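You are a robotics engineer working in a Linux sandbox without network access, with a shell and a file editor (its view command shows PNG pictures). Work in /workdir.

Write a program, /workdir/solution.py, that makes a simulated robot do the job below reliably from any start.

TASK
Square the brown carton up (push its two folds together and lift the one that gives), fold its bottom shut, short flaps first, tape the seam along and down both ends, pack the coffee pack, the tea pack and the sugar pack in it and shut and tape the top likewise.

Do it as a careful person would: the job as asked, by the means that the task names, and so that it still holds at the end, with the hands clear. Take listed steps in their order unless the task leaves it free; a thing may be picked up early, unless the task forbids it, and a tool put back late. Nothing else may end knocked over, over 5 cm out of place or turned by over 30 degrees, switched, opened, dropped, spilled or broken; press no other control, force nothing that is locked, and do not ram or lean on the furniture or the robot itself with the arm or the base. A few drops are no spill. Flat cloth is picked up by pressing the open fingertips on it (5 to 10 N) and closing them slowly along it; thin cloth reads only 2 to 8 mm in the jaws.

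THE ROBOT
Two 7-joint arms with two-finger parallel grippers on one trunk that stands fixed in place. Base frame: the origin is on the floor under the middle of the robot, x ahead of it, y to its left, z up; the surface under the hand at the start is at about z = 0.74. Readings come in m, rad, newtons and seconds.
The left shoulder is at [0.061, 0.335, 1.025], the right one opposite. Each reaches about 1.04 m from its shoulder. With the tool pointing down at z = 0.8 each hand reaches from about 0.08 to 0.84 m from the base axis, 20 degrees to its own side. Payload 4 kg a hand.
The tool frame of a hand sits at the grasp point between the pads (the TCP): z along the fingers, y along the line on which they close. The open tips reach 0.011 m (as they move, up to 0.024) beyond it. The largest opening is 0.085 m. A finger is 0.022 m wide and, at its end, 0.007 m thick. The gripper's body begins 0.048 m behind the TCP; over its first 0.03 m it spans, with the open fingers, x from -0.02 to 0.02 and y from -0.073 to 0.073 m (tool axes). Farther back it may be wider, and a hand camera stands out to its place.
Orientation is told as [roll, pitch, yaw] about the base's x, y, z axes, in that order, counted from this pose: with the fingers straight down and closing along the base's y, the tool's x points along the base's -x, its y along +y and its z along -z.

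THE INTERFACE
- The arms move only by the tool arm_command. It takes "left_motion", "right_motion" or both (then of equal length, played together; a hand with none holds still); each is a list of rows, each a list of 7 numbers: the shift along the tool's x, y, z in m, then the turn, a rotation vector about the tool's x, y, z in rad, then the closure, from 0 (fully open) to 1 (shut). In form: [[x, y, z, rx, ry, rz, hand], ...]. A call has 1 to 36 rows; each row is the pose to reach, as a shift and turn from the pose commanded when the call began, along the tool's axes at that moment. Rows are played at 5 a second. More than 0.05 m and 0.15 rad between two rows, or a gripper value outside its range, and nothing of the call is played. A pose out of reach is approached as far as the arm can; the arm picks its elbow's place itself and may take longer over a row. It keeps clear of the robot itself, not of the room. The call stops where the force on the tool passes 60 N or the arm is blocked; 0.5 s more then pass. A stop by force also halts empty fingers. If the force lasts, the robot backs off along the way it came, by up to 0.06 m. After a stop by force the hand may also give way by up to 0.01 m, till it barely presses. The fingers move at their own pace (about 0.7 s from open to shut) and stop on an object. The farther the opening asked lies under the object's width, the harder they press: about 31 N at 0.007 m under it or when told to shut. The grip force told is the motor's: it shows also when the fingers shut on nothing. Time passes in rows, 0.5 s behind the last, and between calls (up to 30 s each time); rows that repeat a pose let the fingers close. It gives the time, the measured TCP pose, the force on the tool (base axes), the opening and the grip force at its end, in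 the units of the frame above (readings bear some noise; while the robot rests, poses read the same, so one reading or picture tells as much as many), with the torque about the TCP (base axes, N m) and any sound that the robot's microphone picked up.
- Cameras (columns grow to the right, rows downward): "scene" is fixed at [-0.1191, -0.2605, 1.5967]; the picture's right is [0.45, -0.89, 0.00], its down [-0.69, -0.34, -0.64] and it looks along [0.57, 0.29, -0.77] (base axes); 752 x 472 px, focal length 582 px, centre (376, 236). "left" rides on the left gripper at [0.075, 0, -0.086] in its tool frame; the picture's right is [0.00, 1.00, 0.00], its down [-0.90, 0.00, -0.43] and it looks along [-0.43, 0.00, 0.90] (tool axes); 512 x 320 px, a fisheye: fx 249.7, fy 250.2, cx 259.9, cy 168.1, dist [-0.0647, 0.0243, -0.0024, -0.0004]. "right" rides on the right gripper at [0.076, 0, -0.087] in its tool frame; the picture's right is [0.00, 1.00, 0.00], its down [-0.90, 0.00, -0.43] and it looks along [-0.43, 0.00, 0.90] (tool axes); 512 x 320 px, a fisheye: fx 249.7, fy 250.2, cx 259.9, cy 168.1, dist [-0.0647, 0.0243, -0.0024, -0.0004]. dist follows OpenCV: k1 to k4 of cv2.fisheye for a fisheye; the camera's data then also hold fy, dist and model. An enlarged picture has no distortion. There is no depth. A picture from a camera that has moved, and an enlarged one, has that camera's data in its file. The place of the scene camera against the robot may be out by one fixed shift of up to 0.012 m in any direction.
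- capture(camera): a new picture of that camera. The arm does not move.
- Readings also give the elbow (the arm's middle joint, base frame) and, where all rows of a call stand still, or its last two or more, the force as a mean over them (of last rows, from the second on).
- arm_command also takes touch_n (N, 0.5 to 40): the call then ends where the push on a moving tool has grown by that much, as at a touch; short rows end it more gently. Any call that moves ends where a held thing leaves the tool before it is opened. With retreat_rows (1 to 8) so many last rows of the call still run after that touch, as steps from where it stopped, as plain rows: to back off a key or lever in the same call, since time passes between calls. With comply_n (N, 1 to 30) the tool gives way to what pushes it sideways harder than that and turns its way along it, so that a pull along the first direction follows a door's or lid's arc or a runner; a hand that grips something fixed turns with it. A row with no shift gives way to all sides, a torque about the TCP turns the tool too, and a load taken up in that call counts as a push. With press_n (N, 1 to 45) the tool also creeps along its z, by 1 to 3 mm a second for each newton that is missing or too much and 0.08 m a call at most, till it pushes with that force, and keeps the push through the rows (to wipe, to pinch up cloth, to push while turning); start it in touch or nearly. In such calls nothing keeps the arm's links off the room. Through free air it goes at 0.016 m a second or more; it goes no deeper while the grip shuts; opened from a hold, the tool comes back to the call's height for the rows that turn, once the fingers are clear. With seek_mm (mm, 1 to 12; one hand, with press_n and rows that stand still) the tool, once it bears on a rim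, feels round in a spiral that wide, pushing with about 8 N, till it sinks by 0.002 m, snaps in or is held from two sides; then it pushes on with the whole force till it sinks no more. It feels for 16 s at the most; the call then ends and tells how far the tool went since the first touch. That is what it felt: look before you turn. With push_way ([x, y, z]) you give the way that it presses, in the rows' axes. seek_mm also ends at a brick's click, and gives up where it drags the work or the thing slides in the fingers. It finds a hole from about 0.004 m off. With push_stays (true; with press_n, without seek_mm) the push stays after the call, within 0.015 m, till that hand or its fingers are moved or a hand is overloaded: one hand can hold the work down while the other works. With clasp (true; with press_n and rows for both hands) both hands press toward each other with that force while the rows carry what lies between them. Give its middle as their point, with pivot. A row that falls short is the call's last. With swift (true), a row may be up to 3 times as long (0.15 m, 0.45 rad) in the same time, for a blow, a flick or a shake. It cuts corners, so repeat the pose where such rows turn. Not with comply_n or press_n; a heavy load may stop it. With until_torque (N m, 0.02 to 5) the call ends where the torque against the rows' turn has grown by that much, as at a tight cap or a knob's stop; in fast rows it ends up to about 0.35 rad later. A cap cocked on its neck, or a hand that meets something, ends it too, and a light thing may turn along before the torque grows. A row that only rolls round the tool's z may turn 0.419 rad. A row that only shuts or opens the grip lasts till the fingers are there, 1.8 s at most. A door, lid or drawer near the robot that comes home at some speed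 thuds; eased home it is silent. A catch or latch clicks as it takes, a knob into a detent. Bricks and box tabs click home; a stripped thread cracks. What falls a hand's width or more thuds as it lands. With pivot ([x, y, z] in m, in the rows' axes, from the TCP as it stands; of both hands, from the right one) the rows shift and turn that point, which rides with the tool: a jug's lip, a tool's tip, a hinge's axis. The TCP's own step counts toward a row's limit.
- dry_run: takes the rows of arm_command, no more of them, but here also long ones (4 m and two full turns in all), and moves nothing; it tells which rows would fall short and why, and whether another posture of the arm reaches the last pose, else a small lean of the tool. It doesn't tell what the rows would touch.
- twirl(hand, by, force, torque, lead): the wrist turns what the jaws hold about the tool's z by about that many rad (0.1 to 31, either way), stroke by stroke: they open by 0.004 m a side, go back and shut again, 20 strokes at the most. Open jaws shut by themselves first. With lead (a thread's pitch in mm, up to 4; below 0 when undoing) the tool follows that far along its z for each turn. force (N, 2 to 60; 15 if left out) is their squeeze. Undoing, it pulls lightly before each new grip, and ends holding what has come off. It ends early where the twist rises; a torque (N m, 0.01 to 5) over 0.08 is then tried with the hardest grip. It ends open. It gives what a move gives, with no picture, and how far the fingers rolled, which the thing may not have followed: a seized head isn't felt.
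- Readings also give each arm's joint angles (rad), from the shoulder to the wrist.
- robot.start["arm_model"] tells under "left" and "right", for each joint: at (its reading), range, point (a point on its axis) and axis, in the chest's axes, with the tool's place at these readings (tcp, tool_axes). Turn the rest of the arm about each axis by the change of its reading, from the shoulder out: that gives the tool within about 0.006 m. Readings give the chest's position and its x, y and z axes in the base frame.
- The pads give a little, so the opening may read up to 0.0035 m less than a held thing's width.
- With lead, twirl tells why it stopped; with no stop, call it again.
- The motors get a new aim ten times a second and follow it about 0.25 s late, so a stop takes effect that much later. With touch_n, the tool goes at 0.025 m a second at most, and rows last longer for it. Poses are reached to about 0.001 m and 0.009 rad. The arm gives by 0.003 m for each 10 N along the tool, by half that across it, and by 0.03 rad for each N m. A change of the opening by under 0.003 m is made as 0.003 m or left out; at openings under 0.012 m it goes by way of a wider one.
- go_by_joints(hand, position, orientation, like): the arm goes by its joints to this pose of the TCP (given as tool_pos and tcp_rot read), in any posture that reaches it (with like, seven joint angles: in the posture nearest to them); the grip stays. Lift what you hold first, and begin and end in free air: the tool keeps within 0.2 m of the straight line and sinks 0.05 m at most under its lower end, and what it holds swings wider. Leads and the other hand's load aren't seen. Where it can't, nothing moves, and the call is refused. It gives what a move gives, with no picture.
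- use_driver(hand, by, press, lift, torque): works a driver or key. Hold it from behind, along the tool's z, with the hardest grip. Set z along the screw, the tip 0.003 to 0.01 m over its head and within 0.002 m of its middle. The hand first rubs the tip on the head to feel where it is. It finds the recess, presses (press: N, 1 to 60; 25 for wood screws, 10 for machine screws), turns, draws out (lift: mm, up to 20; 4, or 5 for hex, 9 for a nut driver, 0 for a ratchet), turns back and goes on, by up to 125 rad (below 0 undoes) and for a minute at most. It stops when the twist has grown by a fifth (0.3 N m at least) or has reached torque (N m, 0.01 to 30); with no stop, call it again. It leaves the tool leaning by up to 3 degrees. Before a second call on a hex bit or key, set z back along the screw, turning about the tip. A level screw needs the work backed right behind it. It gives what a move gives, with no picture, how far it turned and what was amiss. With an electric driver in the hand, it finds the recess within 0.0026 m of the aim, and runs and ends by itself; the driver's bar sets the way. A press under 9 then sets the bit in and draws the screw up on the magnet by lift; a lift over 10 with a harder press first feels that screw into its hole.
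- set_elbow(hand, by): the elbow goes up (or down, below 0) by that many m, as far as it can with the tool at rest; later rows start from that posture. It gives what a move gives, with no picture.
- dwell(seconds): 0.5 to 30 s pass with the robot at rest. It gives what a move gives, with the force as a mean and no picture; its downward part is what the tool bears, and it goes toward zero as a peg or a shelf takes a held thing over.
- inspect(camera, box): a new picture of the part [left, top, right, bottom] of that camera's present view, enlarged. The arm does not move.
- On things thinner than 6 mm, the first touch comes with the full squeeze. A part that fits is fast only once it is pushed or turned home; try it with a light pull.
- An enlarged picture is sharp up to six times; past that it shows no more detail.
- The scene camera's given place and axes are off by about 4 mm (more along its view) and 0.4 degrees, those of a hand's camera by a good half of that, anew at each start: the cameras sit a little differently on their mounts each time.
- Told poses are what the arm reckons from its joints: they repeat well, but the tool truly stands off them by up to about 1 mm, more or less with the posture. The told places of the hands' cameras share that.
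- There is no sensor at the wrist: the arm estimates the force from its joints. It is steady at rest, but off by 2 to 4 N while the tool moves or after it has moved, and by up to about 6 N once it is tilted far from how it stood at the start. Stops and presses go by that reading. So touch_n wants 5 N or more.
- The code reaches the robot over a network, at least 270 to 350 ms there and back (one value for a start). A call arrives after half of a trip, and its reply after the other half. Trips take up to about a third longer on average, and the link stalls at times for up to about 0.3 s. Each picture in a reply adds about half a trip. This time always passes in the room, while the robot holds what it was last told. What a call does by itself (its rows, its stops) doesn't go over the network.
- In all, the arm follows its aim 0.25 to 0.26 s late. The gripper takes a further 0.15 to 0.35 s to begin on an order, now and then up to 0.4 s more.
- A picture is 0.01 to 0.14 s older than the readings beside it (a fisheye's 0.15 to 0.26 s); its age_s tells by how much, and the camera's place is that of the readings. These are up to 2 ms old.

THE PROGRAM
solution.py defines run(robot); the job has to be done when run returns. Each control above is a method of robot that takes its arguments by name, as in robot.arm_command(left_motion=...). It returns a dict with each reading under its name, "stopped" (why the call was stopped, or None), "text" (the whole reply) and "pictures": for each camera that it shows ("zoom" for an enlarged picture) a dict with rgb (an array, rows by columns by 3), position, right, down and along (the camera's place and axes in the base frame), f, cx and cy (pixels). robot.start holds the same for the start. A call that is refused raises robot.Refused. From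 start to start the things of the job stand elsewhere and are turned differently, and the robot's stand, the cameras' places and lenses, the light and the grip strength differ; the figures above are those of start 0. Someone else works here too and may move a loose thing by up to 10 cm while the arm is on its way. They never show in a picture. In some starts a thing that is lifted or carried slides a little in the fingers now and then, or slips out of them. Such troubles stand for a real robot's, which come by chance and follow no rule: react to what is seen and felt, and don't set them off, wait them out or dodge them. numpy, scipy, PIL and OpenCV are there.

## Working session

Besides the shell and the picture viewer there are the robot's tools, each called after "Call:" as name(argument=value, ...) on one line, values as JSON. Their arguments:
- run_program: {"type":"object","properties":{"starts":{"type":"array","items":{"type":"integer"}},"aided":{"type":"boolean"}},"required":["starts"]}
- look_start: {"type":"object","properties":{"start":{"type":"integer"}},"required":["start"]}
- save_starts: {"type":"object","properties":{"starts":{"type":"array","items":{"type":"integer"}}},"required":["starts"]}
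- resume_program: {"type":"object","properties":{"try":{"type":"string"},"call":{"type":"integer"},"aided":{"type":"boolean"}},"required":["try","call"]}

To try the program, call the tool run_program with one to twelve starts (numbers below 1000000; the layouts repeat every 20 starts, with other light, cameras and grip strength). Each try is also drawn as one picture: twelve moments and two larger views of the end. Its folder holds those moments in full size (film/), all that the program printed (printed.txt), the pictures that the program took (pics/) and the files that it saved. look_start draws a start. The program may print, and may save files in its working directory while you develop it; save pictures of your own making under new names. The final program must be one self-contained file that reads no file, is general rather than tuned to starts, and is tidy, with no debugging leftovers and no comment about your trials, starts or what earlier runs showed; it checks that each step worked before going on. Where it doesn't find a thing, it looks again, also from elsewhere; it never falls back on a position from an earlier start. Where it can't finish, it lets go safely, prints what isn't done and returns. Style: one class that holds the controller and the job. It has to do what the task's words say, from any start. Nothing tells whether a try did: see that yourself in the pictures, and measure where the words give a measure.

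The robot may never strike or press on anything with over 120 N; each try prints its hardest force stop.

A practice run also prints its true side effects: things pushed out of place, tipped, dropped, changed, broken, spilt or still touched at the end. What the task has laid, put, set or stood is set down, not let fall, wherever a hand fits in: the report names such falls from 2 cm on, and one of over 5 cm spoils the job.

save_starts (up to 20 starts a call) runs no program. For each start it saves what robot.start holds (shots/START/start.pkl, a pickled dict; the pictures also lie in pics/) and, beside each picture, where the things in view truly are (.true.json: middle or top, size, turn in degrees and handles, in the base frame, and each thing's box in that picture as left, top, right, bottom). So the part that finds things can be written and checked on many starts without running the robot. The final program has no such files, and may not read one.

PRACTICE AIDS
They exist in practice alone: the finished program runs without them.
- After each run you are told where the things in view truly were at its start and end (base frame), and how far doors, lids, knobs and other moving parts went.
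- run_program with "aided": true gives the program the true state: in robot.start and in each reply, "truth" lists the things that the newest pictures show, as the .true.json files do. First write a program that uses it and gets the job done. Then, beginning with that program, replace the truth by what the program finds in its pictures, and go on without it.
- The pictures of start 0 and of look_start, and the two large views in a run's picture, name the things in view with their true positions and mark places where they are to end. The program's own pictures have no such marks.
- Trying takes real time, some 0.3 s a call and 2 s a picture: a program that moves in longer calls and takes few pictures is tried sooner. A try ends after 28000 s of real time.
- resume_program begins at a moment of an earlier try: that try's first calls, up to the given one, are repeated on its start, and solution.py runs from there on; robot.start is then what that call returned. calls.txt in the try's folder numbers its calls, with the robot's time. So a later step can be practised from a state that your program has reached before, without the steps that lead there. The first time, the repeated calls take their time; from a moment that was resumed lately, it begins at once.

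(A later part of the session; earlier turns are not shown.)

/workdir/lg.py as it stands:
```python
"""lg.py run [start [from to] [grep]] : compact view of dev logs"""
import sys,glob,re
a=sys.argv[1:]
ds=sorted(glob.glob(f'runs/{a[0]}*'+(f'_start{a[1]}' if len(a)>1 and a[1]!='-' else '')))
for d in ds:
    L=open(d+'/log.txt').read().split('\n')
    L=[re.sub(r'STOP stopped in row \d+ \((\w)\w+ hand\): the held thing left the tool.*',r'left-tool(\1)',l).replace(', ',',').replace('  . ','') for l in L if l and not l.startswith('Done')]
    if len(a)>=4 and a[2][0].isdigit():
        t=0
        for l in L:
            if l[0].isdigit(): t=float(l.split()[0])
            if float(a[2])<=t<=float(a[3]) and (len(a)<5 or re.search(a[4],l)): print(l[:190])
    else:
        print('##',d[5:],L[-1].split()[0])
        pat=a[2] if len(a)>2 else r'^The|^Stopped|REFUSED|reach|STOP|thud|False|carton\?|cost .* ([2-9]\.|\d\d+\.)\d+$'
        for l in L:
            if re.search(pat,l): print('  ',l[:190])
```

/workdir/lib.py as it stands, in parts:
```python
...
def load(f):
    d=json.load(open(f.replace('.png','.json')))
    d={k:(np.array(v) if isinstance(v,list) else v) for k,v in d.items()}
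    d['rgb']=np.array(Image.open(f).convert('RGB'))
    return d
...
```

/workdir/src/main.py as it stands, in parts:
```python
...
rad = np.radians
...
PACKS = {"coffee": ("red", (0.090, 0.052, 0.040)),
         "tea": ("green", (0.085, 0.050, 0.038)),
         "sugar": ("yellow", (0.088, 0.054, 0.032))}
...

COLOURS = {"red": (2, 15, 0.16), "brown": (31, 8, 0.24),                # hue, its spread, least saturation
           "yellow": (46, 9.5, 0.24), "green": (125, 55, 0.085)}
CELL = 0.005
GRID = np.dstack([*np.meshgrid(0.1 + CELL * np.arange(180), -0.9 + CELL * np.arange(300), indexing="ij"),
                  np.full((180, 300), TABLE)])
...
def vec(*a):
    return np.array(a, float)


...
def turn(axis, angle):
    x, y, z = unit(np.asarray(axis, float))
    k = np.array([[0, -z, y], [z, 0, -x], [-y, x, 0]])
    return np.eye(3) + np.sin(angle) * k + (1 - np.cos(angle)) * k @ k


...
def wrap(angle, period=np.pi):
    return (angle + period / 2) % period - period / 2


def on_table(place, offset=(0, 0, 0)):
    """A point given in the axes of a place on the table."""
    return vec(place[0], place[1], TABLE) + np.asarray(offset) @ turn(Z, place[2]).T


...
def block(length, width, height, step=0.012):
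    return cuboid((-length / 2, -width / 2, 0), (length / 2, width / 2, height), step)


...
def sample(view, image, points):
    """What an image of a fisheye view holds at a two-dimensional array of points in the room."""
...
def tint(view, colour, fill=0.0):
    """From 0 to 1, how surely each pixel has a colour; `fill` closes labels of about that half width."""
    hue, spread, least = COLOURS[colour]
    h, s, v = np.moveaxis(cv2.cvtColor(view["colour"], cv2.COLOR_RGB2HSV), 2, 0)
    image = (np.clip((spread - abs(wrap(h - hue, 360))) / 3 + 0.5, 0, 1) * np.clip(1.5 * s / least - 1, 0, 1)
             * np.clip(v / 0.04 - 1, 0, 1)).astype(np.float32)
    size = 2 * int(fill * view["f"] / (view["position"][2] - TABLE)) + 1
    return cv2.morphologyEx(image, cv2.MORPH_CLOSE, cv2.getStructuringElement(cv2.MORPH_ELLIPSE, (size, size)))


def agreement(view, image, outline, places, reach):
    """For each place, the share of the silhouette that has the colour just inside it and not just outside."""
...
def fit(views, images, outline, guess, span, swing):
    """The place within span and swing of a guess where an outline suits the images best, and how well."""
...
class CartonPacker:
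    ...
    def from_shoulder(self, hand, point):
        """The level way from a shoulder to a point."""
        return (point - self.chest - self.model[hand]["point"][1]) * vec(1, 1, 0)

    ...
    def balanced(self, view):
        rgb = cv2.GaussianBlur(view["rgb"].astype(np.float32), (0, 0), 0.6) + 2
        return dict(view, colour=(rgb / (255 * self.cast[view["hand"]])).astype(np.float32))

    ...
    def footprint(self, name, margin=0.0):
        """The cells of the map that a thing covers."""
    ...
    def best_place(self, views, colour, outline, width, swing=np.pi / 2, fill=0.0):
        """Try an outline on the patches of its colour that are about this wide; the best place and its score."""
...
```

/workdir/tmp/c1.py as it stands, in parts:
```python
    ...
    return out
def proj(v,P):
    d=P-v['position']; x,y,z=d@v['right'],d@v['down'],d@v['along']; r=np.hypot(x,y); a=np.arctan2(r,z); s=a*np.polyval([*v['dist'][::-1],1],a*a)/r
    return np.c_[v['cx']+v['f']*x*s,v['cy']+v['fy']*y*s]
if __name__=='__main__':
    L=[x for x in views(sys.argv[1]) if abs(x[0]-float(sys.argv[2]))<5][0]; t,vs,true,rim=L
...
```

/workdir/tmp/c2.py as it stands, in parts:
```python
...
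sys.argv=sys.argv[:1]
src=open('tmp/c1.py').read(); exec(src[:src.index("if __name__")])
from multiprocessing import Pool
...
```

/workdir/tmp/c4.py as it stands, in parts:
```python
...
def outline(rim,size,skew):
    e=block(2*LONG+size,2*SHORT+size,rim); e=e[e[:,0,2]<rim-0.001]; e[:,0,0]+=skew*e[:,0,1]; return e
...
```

```bash
cd /workdir; python3 lg.py 047 106 840 1100 'coffee|put|take|carton|Stop' | cut -c1-140 | head -30; grep -B7 -h "slipped out" runs/0[34]*_start*/log.txt runs/03[78]*/printed.txt 2>/dev/null | grep -E "take|put|slipped" | cut -c1-110
```

```text
844 carton [0.4487,-0.1419,1.5349] [0.98,0.61,0.62,0.64,0.62,0.62] true [0.378,-0.141,0.861] -90 bbf=90 bw=92 fbf=90 lbf=90 lw=88 rbf=90 rw=
848 carton [0.4488,-0.1418,1.535] [0.98,0.61,0.62,0.64,0.63,0.62] true [0.378,-0.141,0.861] -90 bbf=90 bw=92 fbf=90 lbf=90 lw=88 rbf=90 rw=8
908 carton [0.4507,-0.1418,1.497] [0.8,0.63,0.63,0.62,0.62,0.6] true [0.523,-0.144,0.792] -92 bbf=90 bw=92 lbf=90 lw=88 rbf=90 rw=88
912 carton [0.4508,-0.1416,1.4964] [0.8,0.64,0.63,0.62,0.61,0.6] true [0.523,-0.144,0.792] -92 bbf=90 bw=92 lbf=90 lw=88 rbf=90 rw=88
933 find coffee True [0.494,0.107,0.106] [1.0,0.06] err [0.5,1.0] 0.1
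936 take l[0.4837,0.1056,0.8145] F[2.1,2.1,-0.6] w0.0729
938 take l[0.4836,0.1059,0.7748] F[1.6,0.4,-0.9] w0.0729
942 put l[0.483,0.104,0.975] F[1.9,1.1,-2.1] w0.0396 ! left-tool(l)
942 stowed coffee [0.06] [0.494,0.106,0.76]
The coffee slipped out of the hand; looking for it.
969 find coffee True [0.492,0.05,-1.328] [0.5,0.33,0.24,0.63] err [2.5,-35.7] -86.1
974 find coffee True [0.5,0.058,-1.304] [0.66,0.48,0.15,0.14] err [10.5,-28.3] -84.7
977 take l[0.4981,0.0683,0.8143] F[1.5,1.6,0.3] w0.0722
979 take l[0.4988,0.068,0.782] F[0.7,2.2,1.5] w0.0722 ! touch
982 take l[0.4981,0.0678,0.8414] F[2.0,0.8,-1.8] w0.0722
988 find coffee True [0.498,0.055,-1.299] [0.67,0.1,0.1] err [9.0,-31.0] -51.4
990 take l[0.4957,0.0656,0.8151] F[0.7,0.9,0.4] w0.0722
993 take l[0.4962,0.0654,0.7817] F[-0.3,1.0,1.8] w0.0722 ! touch
995 take l[0.4953,0.0649,0.842] F[2.1,2.5,-1.9] w0.0722
1001 find coffee True [0.499,0.056,-1.296] [0.67,0.18,0.12] err [9.7,-30.2] 85.8
1003 take l[0.4955,0.0665,0.8145] F[0.9,1.4,-0.8] w0.0722
1006 take l[0.4962,0.0655,0.782] F[0.4,3.4,1.3] w0.0722 ! touch
1008 take l[0.4953,0.0661,0.8415] F[1.1,1.3,-1.6] w0.0722
1015 find coffee True [0.498,0.056,-1.308] [0.67,0.28,0.14,0.08] err [8.7,-30.0] 7.0
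1017 take l[0.4949,0.0667,0.8141] F[1.3,0.3,-1.5] w0.0722
1020 take l[0.4955,0.0663,0.7819] F[0.8,1.8,1.9] w0.0722 ! touch
1022 take l[0.495,0.0664,0.8423] F[1.5,0.3,-2.1] w0.0722
1029 find coffee True [0.498,0.056,-1.299] [0.67,0.3,0.13] err [9.3,-30.0] -82.4
1031 take l[0.4954,0.0661,0.8149] F[0.5,1.6,-0.4] w0.0722
1033 take l[0.4958,0.066,0.7822] F[1.3,0.1,1.5] w0.0722 ! touch
47   . take l[0.4742, -0.0575, 0.8157] F[0.5, 0.6, 0.2] w0.0745
49   . take l[0.4736, -0.057, 0.775] F[-0.9, -0.7, 1.0] w0.0745
52   . put l[0.4819, -0.0449, 0.8453] F[0.2, 0.1, 0.1] w0.0423 ! STOP stopped in row 4 (left hand): the held t
The sugar slipped out of the hand; looking for it.
897   . take l[0.4867, 0.1914, 0.815] F[1.5, -0.2, -1.1] w0.0725
899   . take l[0.4865, 0.1915, 0.7742] F[1.7, -2.6, -1.7] w0.0725
903   . put l[0.4839, 0.1817, 0.9749] F[2.0, 0.4, -1.3] w0.0403 ! heard: thud | STOP stopped in row 8 (left ha
The coffee slipped out of the hand; looking for it.
1062   . take l[0.4836, 0.1053, 0.8148] F[1.3, 1.6, 0.5] w0.0725
1064   . take l[0.4829, 0.1054, 0.7748] F[1.2, 1.8, -0.8] w0.0725
1067   . put l[0.4831, 0.1061, 0.8836] F[0.9, 0.1, -1.9] w0.0403 ! STOP stopped in row 4 (left hand): the held
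The coffee slipped out of the hand; looking for it.
936   . take l[0.4837, 0.1056, 0.8145] F[2.1, 2.1, -0.6] w0.0729
938   . take l[0.4836, 0.1059, 0.7748] F[1.6, 0.4, -0.9] w0.0729
942   . put l[0.483, 0.104, 0.975] F[1.9, 1.1, -2.1] w0.0396 ! STOP stopped in row 8 (left hand): the held thi
The coffee slipped out of the hand; looking for it.
1260   . put l[0.449, -0.0811, 0.9748] F[-0.7, 2.3, 1.2] w0.0605
1274   . take l[0.6878, 0.1401, 0.8153] F[-0.8, -0.2, 1.8] w0.0744
1276   . take l[0.6875, 0.1404, 0.7747] F[1.3, -0.6, 2.5] w0.0744
1279   . put l[0.6875, 0.1406, 0.883] F[-1.1, -0.5, 1.7] w0.0424 ! STOP stopped in row 4 (left hand): the held
The sugar slipped out of the hand; looking for it.
The sugar slipped out of the hand; looking for it.
```

```bash
cd /workdir && cat > tmp/k1.py <<'EOF'
import pickle,glob,sys,numpy as np
exec(open('src/main.py').read())
ims=[]
for run in sys.argv[1:]:
    S=[s for s in pickle.load(open(glob.glob('runs/'+run+'*')[0]+'/shots.pkl','rb')) if s['who'][0]=='stow']
    row=[]
    for s,name in zip(S[-3:],PACKS):
        v=s['view']; rgb=cv2.GaussianBlur(v['rgb'].astype(np.float32),(0,0),0.6)+2
        v=dict(v,colour=(rgb/(255*s['cast'])).astype(np.float32))
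        t=tint(v,PACKS[name][0],0.025)
        row.append(np.hstack([v['rgb'][30:270,130:390],(np.dstack([t]*3)*255).astype(np.uint8)[30:270,130:390]]))
    ims.append(np.hstack(row))
cv2.imwrite('tmp/a.png',np.vstack(ims)[...,::-1])
EOF
python3 tmp/k1.py 047_start114 047_start113 047_start116 047_start118
```

```text
(no output)
```

View /workdir/tmp/a.png

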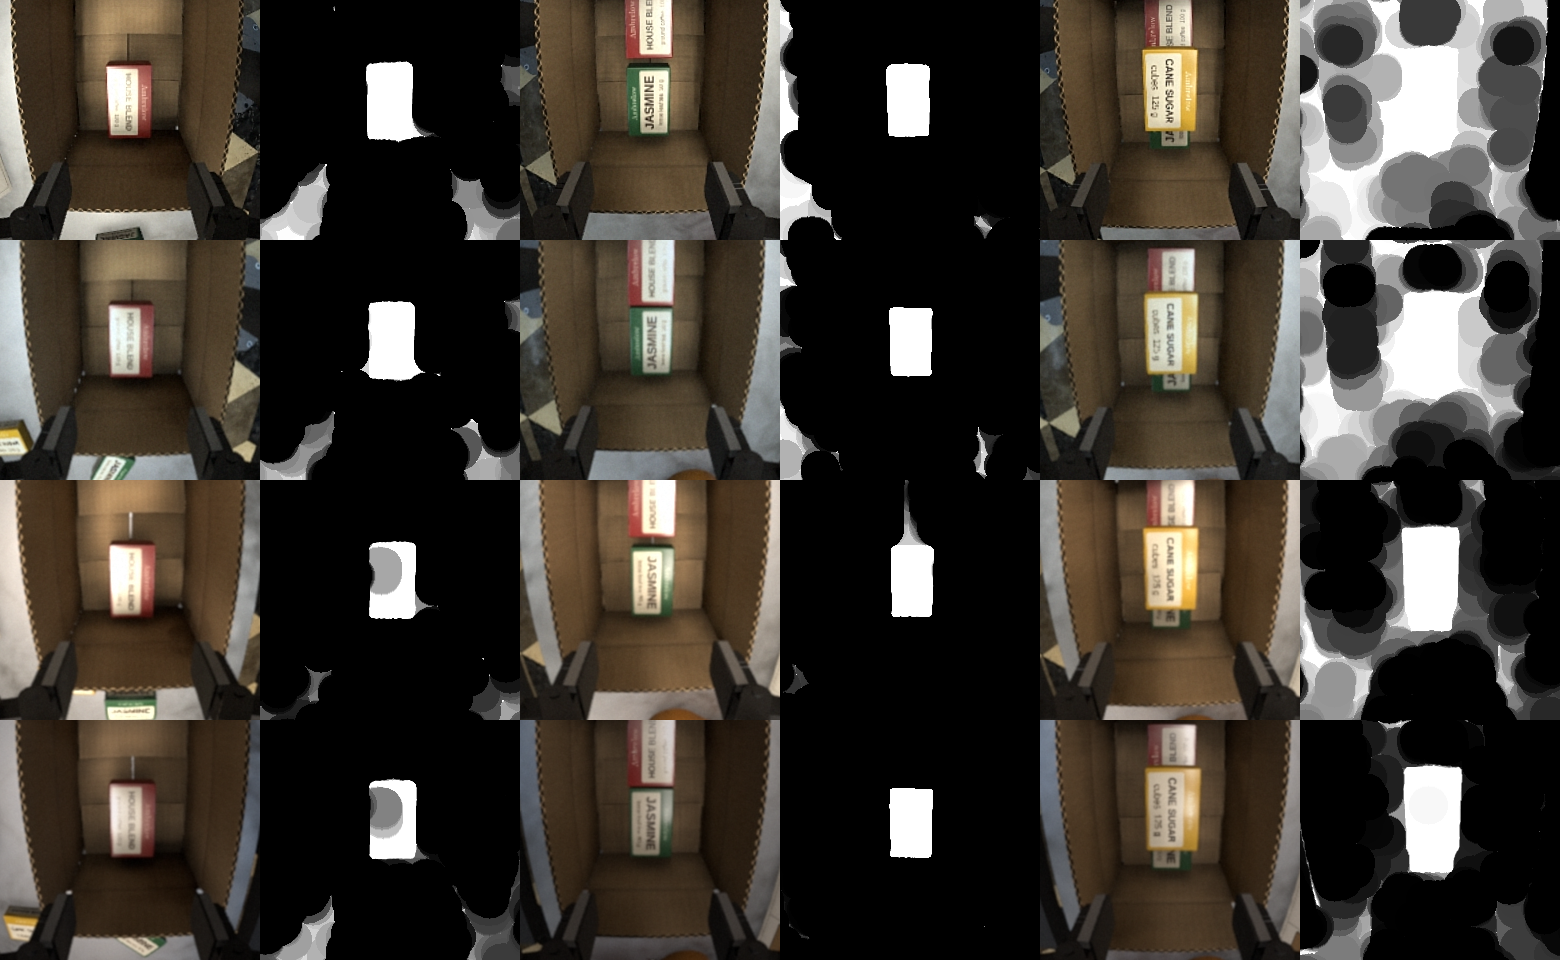

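```bash
cd /workdir && cat tmp/p5.py; cat > tmp/k2.py <<'EOF'
import pickle,glob,sys,numpy as np
exec(open('src/main.py').read())
for run in sorted(glob.glob('runs/04[67]_start*')):
    SS=pickle.load(open(run+'/shots.pkl','rb'))
    S=[s for s in SS if s['who'][0]=='stow']
    if len(S)<3: continue
    s=S[-1]; v=s['view']; rgb=cv2.GaussianBlur(v['rgb'].astype(np.float32),(0,0),0.6)+2
    v=dict(v,colour=(rgb/(255*s['cast'])).astype(np.float32))
    hsv=cv2.cvtColor(v['colour'],cv2.COLOR_RGB2HSV); t=tint(v,'yellow')
    m=np.zeros(t.shape,bool); m[30:270,170:350]=1; m[60:190,220:300]=0
    c=np.zeros(t.shape,bool); c[80:160,230:290]=1
    fp=m&(t>0.5); tp=c&(t>0.5)&(hsv[...,1]>0.35)
    r=lambda a,q: np.percentile(a,q).round(2) if len(a) else None
    print(run[5:],'carton hue',r(hsv[m][:,0],[5,50,95]).round(),'false',fp.sum(),'v',r(hsv[fp][:,2],[50,95,100]),'sugar hue',r(hsv[tp][:,0],[5,50,95]).round(),'v',r(hsv[tp][:,2],[5,50]))
EOF
python3 tmp/k2.py
```

```text
import pickle,sys,glob,numpy as np
from multiprocessing import Pool
exec(open('src/main.py').read())
class R0: pass
r=R0(); r.start=pickle.load(open('shots/5/start.pkl','rb'))
tint0=tint
def hull(view,colour,fill=0.0):
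    image=tint0(view,colour,fill)
    if fill:
        for c in cv2.findContours((image>0.5).astype(np.uint8),cv2.RETR_EXTERNAL,cv2.CHAIN_APPROX_SIMPLE)[0]:
            cv2.fillConvexPoly(image,cv2.convexHull(c),1.0)
    return image
C0=dict(COLOURS)
def one(run):
    global tint
    S=pickle.load(open(run+'/shots.pkl','rb')); j=CartonPacker(r); j.__dict__.update(pickle.load(open(run+'/state1.pkl','rb'))[1])
    G=[S[:4]]+[[s] for s in S if 'take' in s['who'][:1]]; Q=[s for s in S if 'search' in s['who'] and ('persist' in s['who'] or 'survey' in s['who'] or '<genexpr>' in s['who'])]
    G+=[Q[i:i+4] for i in range(0,len(Q),4)]; out=[]
    for g in G:
        vs=[j.balanced(s['view']) for s in g]; T={t['name']:t for s in g for t in s['truth']}
        for n,(col,size) in PACKS.items():
            t=T.get(n+' pack')
            if not t or t['centre'][2]>0.762: continue
            c=vec(*t['centre'])
            if len(g)==1 and np.linalg.norm((c-vs[0]['position']-0.075*vs[0]['along']/np.hypot(*vs[0]['along'][:2]))[:2])>0.03: continue
            row=[]
            for f,k in VAR:
                tint=(tint0,hull)[f]; COLOURS[col]=(*C0[col][:2],C0[col][2]*k)
                p,s=j.best_place(vs,col,block(*size),0.05,fill=0.025); row.append([np.linalg.norm(p[:2]-c[:2])*1e3,abs(np.degrees(wrap(p[2]-rad(t['yaw'])))),s])
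            out.append((run,g[0]['time'],n,len(g),row))
    return out
VAR=[(0,1),(0,0.75),(1,1),(1,0.75)]
R=sum(Pool(2).map(one,sorted(glob.glob('runs/046*')+glob.glob('runs/038*'))),[])
for n in PACKS:
  for L in (1,4):
    A=np.array([x[4] for x in R if x[2]==n and x[3]==L]); print(n,L,len(A))
    for k,v in enumerate(VAR): a=A[:,k]; ok=a[:,2]>0.45; print('   ',v,'miss',(~ok).sum(),'err',a[ok,:2].mean(0).round(1),a[ok,:2].max(0).round(1),'low',np.sort(a[:,2])[:4].round(2))
046_start100 carton hue [24. 32. 37.] false 134 v [0.1  0.14 0.16] sugar hue [37. 41. 42.] v [0.37 0.64]
046_start101 carton hue [26. 32. 85.] false 147 v [0.15 0.28 0.32] sugar hue [38. 42. 43.] v [0.46 0.8 ]
046_start104 carton hue [27. 33. 40.] false 64 v [0.2  0.35 0.4 ] sugar hue [38. 44. 54.] v [0.45 0.93]
046_start106 carton hue [ 26.  32. 117.] false 32 v [0.13 0.14 0.14] sugar hue [38. 42. 43.] v [0.39 0.73]
046_start107 carton hue [27. 33. 46.] false 316 v [0.1  0.18 0.24] sugar hue [38. 42. 43.] v [0.33 0.61]
046_start108 carton hue [26. 32. 42.] false 60 v [0.12 0.14 0.16] sugar hue [38. 42. 46.] v [0.54 0.95]
046_start109 carton hue [28. 33. 50.] false 501 v [0.1  0.35 0.55] sugar hue [38. 41. 42.] v [0.56 0.67]
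047_start110 carton hue [29. 33. 44.] false 178 v [0.12 0.19 0.41] sugar hue [38. 43. 44.] v [0.42 0.75]
047_start113 carton hue [22. 32. 39.] false 330 v [0.15 0.28 0.32] sugar hue [38. 41. 43.] v [0.46 0.83]
047_start114 carton hue [26. 32. 67.] false 542 v [0.13 0.28 0.39] sugar hue [38. 41. 43.] v [0.46 0.89]
047_start116 carton hue [21. 32. 37.] false 184 v [0.15 0.26 0.32] sugar hue [38. 42. 47.] v [0.44 0.85]
047_start117 carton hue [21. 33. 39.] false 202 v [0.14 0.31 0.38] sugar hue [38. 44. 46.] v [0.43 0.8 ]
047_start118 carton hue [23. 32. 35.] false 48 v [0.11 0.12 0.24] sugar hue [38. 39. 41.] v [0.38 0.69]
```

```bash
cd /workdir && cp src/main.py tmp/main_047.py && python3 - <<'EOF'
s=open('src/main.py').read()
s=s.replace('''COLOURS = {"red": (2, 15, 0.16), "brown": (31, 8, 0.24),                # hue, its spread, least saturation
           "yellow": (46, 9.5, 0.24), "green": (125, 55, 0.085)}''','''COLOURS = {"red": (2, 15, 0.16, 0.06), "brown": (31, 8, 0.24, 0.06),    # hue, its spread, least saturation and value
           "yellow": (46, 9.5, 0.24, 0.27), "green": (125, 55, 0.085, 0.06)}''')
s=s.replace('''    hue, spread, least = COLOURS[colour]
''','''    hue, spread, palest, darkest = COLOURS[colour]
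''').replace('''np.clip(1.5 * s / least - 1, 0, 1)
             * np.clip(v / 0.04 - 1, 0, 1))''','''np.clip(1.5 * s / palest - 1, 0, 1)
             * np.clip(1.5 * v / darkest - 1, 0, 1))''')
open('src/main.py','w').write(s)
EOF
cat > tmp/p6.py <<'EOF'
import pickle,sys,glob,numpy as np
from multiprocessing import Pool
exec(open('src/main.py').read())
class R0: pass
r=R0(); r.start=pickle.load(open('shots/5/start.pkl','rb'))
C0=dict(COLOURS); VAR=[0.06,0.2,0.27,0.35]
def one(run):
    S=pickle.load(open(run+'/shots.pkl','rb')); j=CartonPacker(r); j.__dict__.update(pickle.load(open(run+'/state1.pkl','rb'))[1])
    G=[S[:4]]+[[s] for s in S if 'take' in s['who'][:2]]; Q=[s for s in S if 'search' in s['who']]
    G+=[Q[i:i+4] for i in range(0,len(Q),4)]; out=[]
    n='sugar'; col,size=PACKS[n]
    for g in G:
        vs=[j.balanced(s['view']) for s in g]; T={t['name']:t for s in g for t in s['truth']}
        t=T.get(n+' pack')
        if not t or t['centre'][2]>0.762: continue
        c=vec(*t['centre'])
        if len(g)==1 and np.linalg.norm((c-vs[0]['position']-0.075*vs[0]['along']/np.hypot(*vs[0]['along'][:2]))[:2])>0.03: continue
        row=[]
        for k in VAR:
            COLOURS[col]=(*C0[col][:3],k)
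            p,s=j.best_place(vs,col,block(*size),0.05,fill=0.025); row.append([np.linalg.norm(p[:2]-c[:2])*1e3,abs(np.degrees(wrap(p[2]-rad(t['yaw'])))),s])
        out.append((run,g[0]['time'],n,len(g),row))
    St=[s for s in S if s['who'][0]=='stow']
    if len(St)>=3:
        s=St[-1]; v=j.balanced(s['view']); t=[t for t in s['truth'] if t['name']=='sugar pack'][0]; o=block(*size); o[:,0,2]+=0.047; row=[]
        for k in VAR:
            COLOURS[col]=(*C0[col][:3],k); p,sc=fit([v],[tint(v,col,0.025)],o,vec(*t['centre'][:2],rad(t['yaw']))+0.003,0.012,0.1)
            row.append([np.linalg.norm(p[:2]-t['centre'][:2])*1e3,abs(np.degrees(wrap(p[2]-rad(t['yaw'])))),sc])
        out.append((run,0,n,0,row))
    return out
R=sum(Pool(2).map(one,sorted(glob.glob('runs/04[67]*')+glob.glob('runs/038*'))),[])
for L in (0,1,4):
    A=np.array([x[4] for x in R if x[3]==L]); print(L,len(A))
    for k,v in enumerate(VAR): a=A[:,k]; ok=a[:,2]>0.5; print('   ',v,'miss',(~ok).sum(),'err',a[ok,:2].mean(0).round(1),a[ok,:2].max(0).round(1),'low',np.sort(a[:,2])[:5].round(2))
EOF
time python3 tmp/p6.py
```

```text
0 17
    0.06 miss 5 err [2.1 0.5] [4.  1.3] low [0.19 0.3  0.34 0.42 0.47]
    0.2 miss 3 err [2.2 0.4] [5.2 1. ] low [0.35 0.44 0.46 0.56 0.62]
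    0.27 miss 1 err [2.1 0.3] [5.2 1. ] low [0.47 0.55 0.65 0.73 0.73]
    0.35 miss 0 err [2.1 0.4] [5.1 2.7] low [0.63 0.76 0.83 0.84 0.85]
1 27
    0.06 miss 0 err [1.9 0.4] [5.1 0.8] low [0.79 0.8  0.83 0.83 0.86]
    0.2 miss 0 err [1.9 0.4] [5.1 0.8] low [0.83 0.86 0.86 0.87 0.89]
    0.27 miss 0 err [2.  0.4] [5.7 0.8] low [0.83 0.86 0.87 0.88 0.89]
    0.35 miss 0 err [2.2 0.4] [6.8 1.1] low [0.82 0.86 0.87 0.88 0.91]
4 39
    0.06 miss 2 err [3.6 1. ] [8.2 5.2] low [0.44 0.49 0.5  0.61 0.7 ]
    0.2 miss 1 err [3.6 0.7] [7.7 2.8] low [0.49 0.52 0.71 0.72 0.73]
    0.27 miss 1 err [3.5 0.8] [7.6 2.7] low [0.49 0.51 0.58 0.65 0.69]
    0.35 miss 2 err [3.4 0.7] [6.5 2.3] low [0.46 0.49 0.54 0.61 0.63]
real	0m25.204s
user	0m42.830s
sys	0m6.082s
```

```bash
cd /workdir && sed -i 's/"yellow": (46, 9.5, 0.24, 0.27)/"yellow": (46, 9.5, 0.24, 0.3)/' src/main.py && grep -h "find tea" runs/047_start11[34]/log.txt | cut -c1-120; cat > tmp/k3.py <<'EOF'
import pickle,glob,sys,numpy as np
exec(open('src/main.py').read())
src=open('tmp/c1.py').read(); exec(src[src.index('def proj'):src.index("if __name__")])
class R0: pass
r=R0(); r.start=pickle.load(open('shots/5/start.pkl','rb'))
rows=[]
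for run in sys.argv[2:]:
    run=glob.glob('runs/'+run+'*')[0]; S=pickle.load(open(run+'/shots.pkl','rb')); j=CartonPacker(r); j.__dict__.update(pickle.load(open(run+'/state1.pkl','rb'))[1])
    T={t['name']:t for s in S[:4] for t in s['truth']}; c=vec(*T[sys.argv[1]+' pack']['centre']); row=[]
    for s in (S[0],S[2],S[1]):
        v=j.balanced(s['view']); u,w=proj(v,c[None])[0]; col=PACKS[sys.argv[1]][0]
        for im in (v['rgb'],)+tuple((np.dstack([tint(v,col,f)]*3)*255).astype(np.uint8) for f in (0,0.025)):
            row.append(cv2.resize(cv2.getRectSubPix(im,(80,80),(float(u),float(w))),None,fx=2,fy=2,interpolation=cv2.INTER_NEAREST))
    rows.append(np.hstack(row)); print(run,j.cast)
cv2.imwrite('tmp/a.png',np.vstack(rows)[...,::-1])
EOF
python3 tmp/k3.py tea 047_start113 047_start114 047_start116 047_start117
```

```text
36 find tea False [0.0, 0.0, 0.0] [0.47, 0.23, 0.21, 0.18] 
54 find tea False [0.0, 0.0, 0.0] [0.49, 0.23, 0.21, 0.15] 
71 find tea True [0.49, 0.193, 1.095] [0.68, 0.29] err [2.5, -0.0] -2.3
1694 find tea True [0.486, 0.19, 1.126] [0.96, 0.21, 0.15, 0.08] err [-1.5, -2.5] -0.5
37 find tea False [0.0, 0.0, 0.0] [0.5, 0.28, 0.23, 0.25] 
55 find tea False [0.0, 0.0, 0.0] [0.46, 0.27, 0.19, 0.12] 
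71 find tea True [0.456, 0.242, 0.198] [0.65, 0.29, 0.18, 0.09] err [-1.5, 3.0] -3.7
885 find tea True [0.461, 0.241, 0.264] [1.0, 0.11, 0.12, 0.1] err [2.9, 1.7] 0.1
runs/047_start113 {'left': array([0.95789474, 1.00884956, 1.03327787]), 'right': array([1.0310559 , 0.99661017, 0.9719708 ])}
runs/047_start114 {'left': array([1.00318471, 1.01059322, 0.98691589]), 'right': array([1.0255814 , 1.00549451, 0.96838602])}
runs/047_start116 {'left': array([1.05272727, 1.002     , 0.94545455]), 'right': array([1.08029197, 0.9965035 , 0.92362768])}
runs/047_start117 {'left': array([1.0326087 , 1.        , 0.96564195]), 'right': array([1.07202216, 0.99386503, 0.93495935])}
```

View /workdir/tmp/a.png

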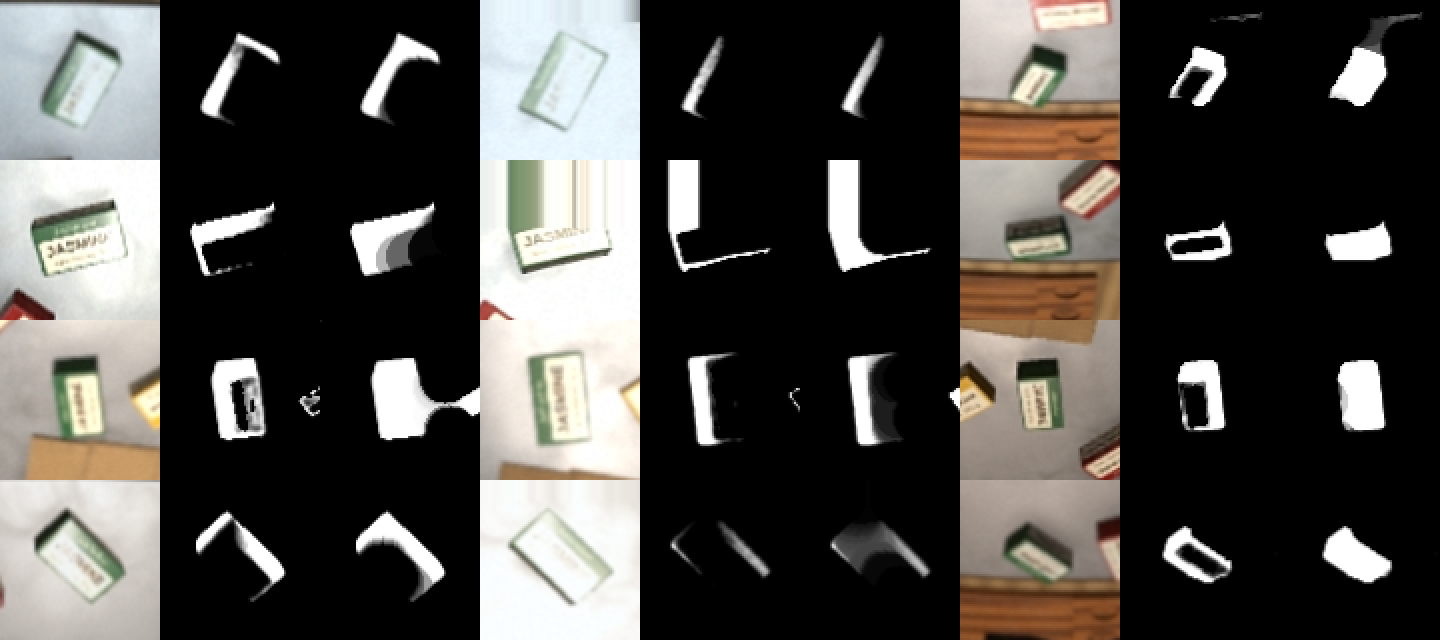

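```bash
cd /workdir && cat > tmp/p7.py <<'EOF'
import pickle,sys,glob,numpy as np
from multiprocessing import Pool
exec(open('src/main.py').read())
class R0: pass
r=R0(); r.start=pickle.load(open('shots/5/start.pkl','rb'))
fit0=fit; LOG=[]
def fit(views,images,outline,*a):
    p,s=fit0(views,images,outline,*a)
    LOG.append((p,[max(agreement(v,i,outline,p[None],k)[0] for v,i in zip(views,images)) for k in (0.004,0.006,0.008)]+[max(agreement(v,i,outline,p[None],0.014*np.linalg.norm(v['position']-on_table(p)))[0] for v,i in zip(views,images))])); return p,s
def one(run):
    S=pickle.load(open(run+'/shots.pkl','rb')); j=CartonPacker(r); j.__dict__.update(pickle.load(open(run+'/state1.pkl','rb'))[1])
    G=[S[:4]]+[[s] for s in S if 'take' in s['who'][:2]]; Q=[s for s in S if 'search' in s['who']]
    G+=[Q[i:i+4] for i in range(0,len(Q),4)]; out=[]
    for g in G:
        vs=[j.balanced(s['view']) for s in g]; T={t['name']:t for s in g for t in s['truth']}
        for n,(col,size) in PACKS.items():
            t=T.get(n+' pack'); LOG.clear(); j.best_place(vs,col,block(*size),0.05,fill=0.025)
            c=vec(*t['centre']) if t else vec(9,9,0)
            near=len(g)>1 or np.linalg.norm((c-vs[0]['position']-0.075*vs[0]['along']/np.hypot(*vs[0]['along'][:2]))[:2])<0.03
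            for p,s in LOG:
                d=np.linalg.norm(p[:2]-c[:2])
                if d>0.06: out.append((n,len(g),0,s,run,g[0]['time'],p))
                elif d<0.015 and near and c[2]<0.762: out.append((n,len(g),1,s,run,g[0]['time'],p))
    return out
R=sum(Pool(2).map(one,sorted(glob.glob('runs/04[67]*')+glob.glob('runs/038*'))),[])
for n in PACKS:
  for L in (1,4):
    T=np.array([x[3] for x in R if x[:3]==(n,L,1)]); F=np.array([x[3] for x in R if x[:3]==(n,L,0)]); print(n,L,len(T),len(F))
    for k in range(4): print('   ',k,'true',np.sort(T[:,k])[:4].round(2),'false',np.sort(F[:,k])[-4:].round(2))
    x=max([x for x in R if x[:3]==(n,L,0)],key=lambda x:x[3][0]); print('   worst',x[4:])
EOF
time python3 tmp/p7.py
```

```text
coffee 1 32 160
    0 true [0.79 0.84 0.91 0.93] false [0.47 0.48 0.5  0.51]
    1 true [0.78 0.86 0.93 0.96] false [0.56 0.57 0.58 0.62]
    2 true [0.77 0.86 0.95 0.96] false [0.61 0.63 0.66 0.69]
    3 true [0.79 0.84 0.91 0.91] false [0.66 0.71 0.74 0.8 ]
   worst ('runs/047_start110', 867.9, array([ 0.50336508, -0.58397619, -0.12109894]))
coffee 4 36 132
    0 true [0.43 0.59 0.59 0.64] false [0.53 0.55 0.59 0.69]
    1 true [0.46 0.63 0.67 0.69] false [0.58 0.62 0.63 0.76]
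    2 true [0.46 0.65 0.68 0.69] false [0.64 0.65 0.66 0.77]
    3 true [0.45 0.64 0.68 0.7 ] false [0.74 0.76 0.78 0.79]
   worst ('runs/038_start3', 18.8, array([ 0.41      , -0.64      ,  0.08658651]))
tea 1 25 117
    0 true [0.68 0.71 0.72 0.79] false [0.46 0.52 0.54 0.56]
    1 true [0.66 0.71 0.78 0.79] false [0.56 0.57 0.61 0.68]
    2 true [0.66 0.68 0.79 0.79] false [0.59 0.61 0.65 0.71]
    3 true [0.68 0.69 0.71 0.78] false [0.52 0.54 0.59 0.67]
   worst ('runs/047_start116', 908.5, array([0.558     , 0.12866667, 0.00338013]))
tea 4 39 122
    0 true [0.43 0.45 0.46 0.47] false [0.35 0.35 0.36 0.38]
    1 true [0.46 0.53 0.55 0.55] false [0.38 0.39 0.43 0.44]
    2 true [0.54 0.61 0.61 0.62] false [0.44 0.44 0.47 0.48]
    3 true [0.51 0.61 0.64 0.65] false [0.5  0.5  0.52 0.55]
   worst ('runs/046_start109', 28.6, array([ 0.70883333, -0.34311111, -1.22473528]))
sugar 1 27 202
    0 true [0.83 0.86 0.87 0.89] false [0.4  0.41 0.43 0.44]
    1 true [0.84 0.91 0.92 0.93] false [0.46 0.47 0.48 0.53]
    2 true [0.82 0.91 0.95 0.96] false [0.5  0.52 0.54 0.59]
    3 true [0.82 0.85 0.88 0.88] false [0.45 0.46 0.49 0.53]
   worst ('runs/046_start108', 1007.6, array([0.282875  , 0.0236875 , 0.89832879]))
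sugar 4 45 131
    0 true [0.49 0.49 0.49 0.6 ] false [0.26 0.27 0.39 0.44]
    1 true [0.53 0.55 0.55 0.72] false [0.33 0.33 0.4  0.42]
    2 true [0.59 0.59 0.63 0.69] false [0.38 0.38 0.41 0.44]
    3 true [0.59 0.59 0.62 0.72] false [0.43 0.44 0.44 0.45]
   worst ('runs/047_start117', 1308.1, array([ 0.447     , -0.10164286, -1.56489774]))
real	0m29.142s
user	0m48.424s
sys	0m5.781s
```

```bash
cd /workdir && python3 - <<'EOF'
s=open('tmp/p7.py').read()
a=s.index("    LOG.append("); b=s.index("def one")
s=s[:a]+'''    def sc(k,wt):
        out=[]
        for v,i in zip(views,images):
            pts,A,B=(outline[:,n]@turn(Z,p[2]).T for n in range(3)); pts=pts+on_table(p); sight=v['position']-pts
            shows=((A*sight).sum(-1)>0)!=((B*sight).sum(-1)>0); o=0.7*k*(A+B)
            c=sample(v,i,(pts-o)[None])[0]-wt*sample(v,i,(pts+o)[None])[0]; out.append((shows*c).sum()/shows.sum())
        return max(out)
    LOG.append((p,[sc(0.004,1),sc(0.007,1),sc(0.007,2),sc(0.009,2)])); return p,s
'''+s[b:]
s=s.replace("    for g in G:\n","    j.places['gun']=j.gun_home if j.gun_home is not None else j.places['gun']; j.bench=j.bench&~j.footprint('gun',0.03)&(np.linalg.norm(j.from_shoulder('left',GRID),axis=2)<0.85)\n    for g in G:\n")
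s=s.replace("key=lambda x:x[3][0])","key=lambda x:x[3][2])")
open('tmp/p8.py','w').write(s)
EOF
time python3 tmp/p8.py
```

```text
coffee 1 32 139
    0 true [0.79 0.84 0.91 0.93] false [0.43 0.47 0.48 0.5 ]
    1 true [0.78 0.86 0.94 0.96] false [0.5  0.55 0.58 0.61]
    2 true [0.78 0.86 0.92 0.94] false [0.3  0.3  0.34 0.39]
    3 true [0.78 0.86 0.92 0.95] false [0.36 0.37 0.38 0.4 ]
   worst ('runs/047_start106', 974.5, array([ 0.3865    , -0.27773333, -1.28981827]))
coffee 4 36 109
    0 true [0.43 0.59 0.59 0.64] false [0.4  0.42 0.44 0.62]
    1 true [0.46 0.64 0.67 0.68] false [0.47 0.47 0.47 0.76]
    2 true [0.46 0.64 0.67 0.68] false [0.37 0.37 0.38 0.55]
    3 true [0.45 0.65 0.69 0.7 ] false [0.41 0.44 0.45 0.57]
   worst ('runs/038_start2', 28.2, array([ 0.43025   , -0.3865    ,  0.09620723]))
tea 1 25 112
    0 true [0.68 0.71 0.72 0.79] false [0.46 0.52 0.54 0.56]
    1 true [0.66 0.68 0.79 0.79] false [0.58 0.59 0.65 0.69]
    2 true [0.62 0.68 0.79 0.79] false [0.36 0.5  0.57 0.69]
    3 true [0.62 0.68 0.79 0.8 ] false [0.39 0.51 0.6  0.74]
   worst ('runs/046_start104', 52.6, array([0.51266667, 0.11416667, 1.54979152]))
tea 4 39 100
    0 true [0.43 0.45 0.46 0.47] false [0.32 0.34 0.35 0.36]
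    1 true [0.49 0.57 0.6  0.61] false [0.38 0.39 0.41 0.44]
    2 true [0.49 0.56 0.58 0.59] false [0.27 0.32 0.35 0.39]
    3 true [0.59 0.61 0.61 0.64] false [0.29 0.35 0.35 0.39]
   worst ('runs/047_start116', 28.9, array([0.54625   , 0.110375  , 0.56025724]))
sugar 1 27 187
    0 true [0.83 0.86 0.87 0.89] false [0.4  0.41 0.43 0.44]
    1 true [0.83 0.91 0.94 0.95] false [0.48 0.5  0.51 0.56]
    2 true [0.83 0.88 0.91 0.94] false [0.41 0.41 0.44 0.45]
    3 true [0.81 0.9  0.91 0.94] false [0.45 0.46 0.47 0.54]
   worst ('runs/046_start108', 1007.6, array([0.282875  , 0.0236875 , 0.89832879]))
sugar 4 45 112
    0 true [0.49 0.49 0.49 0.6 ] false [0.46 0.47 0.53 0.61]
    1 true [0.57 0.57 0.59 0.7 ] false [0.61 0.64 0.69 0.77]
    2 true [0.56 0.57 0.57 0.7 ] false [0.4  0.53 0.55 0.55]
    3 true [0.61 0.61 0.66 0.7 ] false [0.51 0.61 0.66 0.67]
   worst ('runs/038_start3', 65.9, array([0.27778571, 0.22071429, 1.52200487]))
real	0m25.793s
user	0m42.994s
sys	0m5.407s
```

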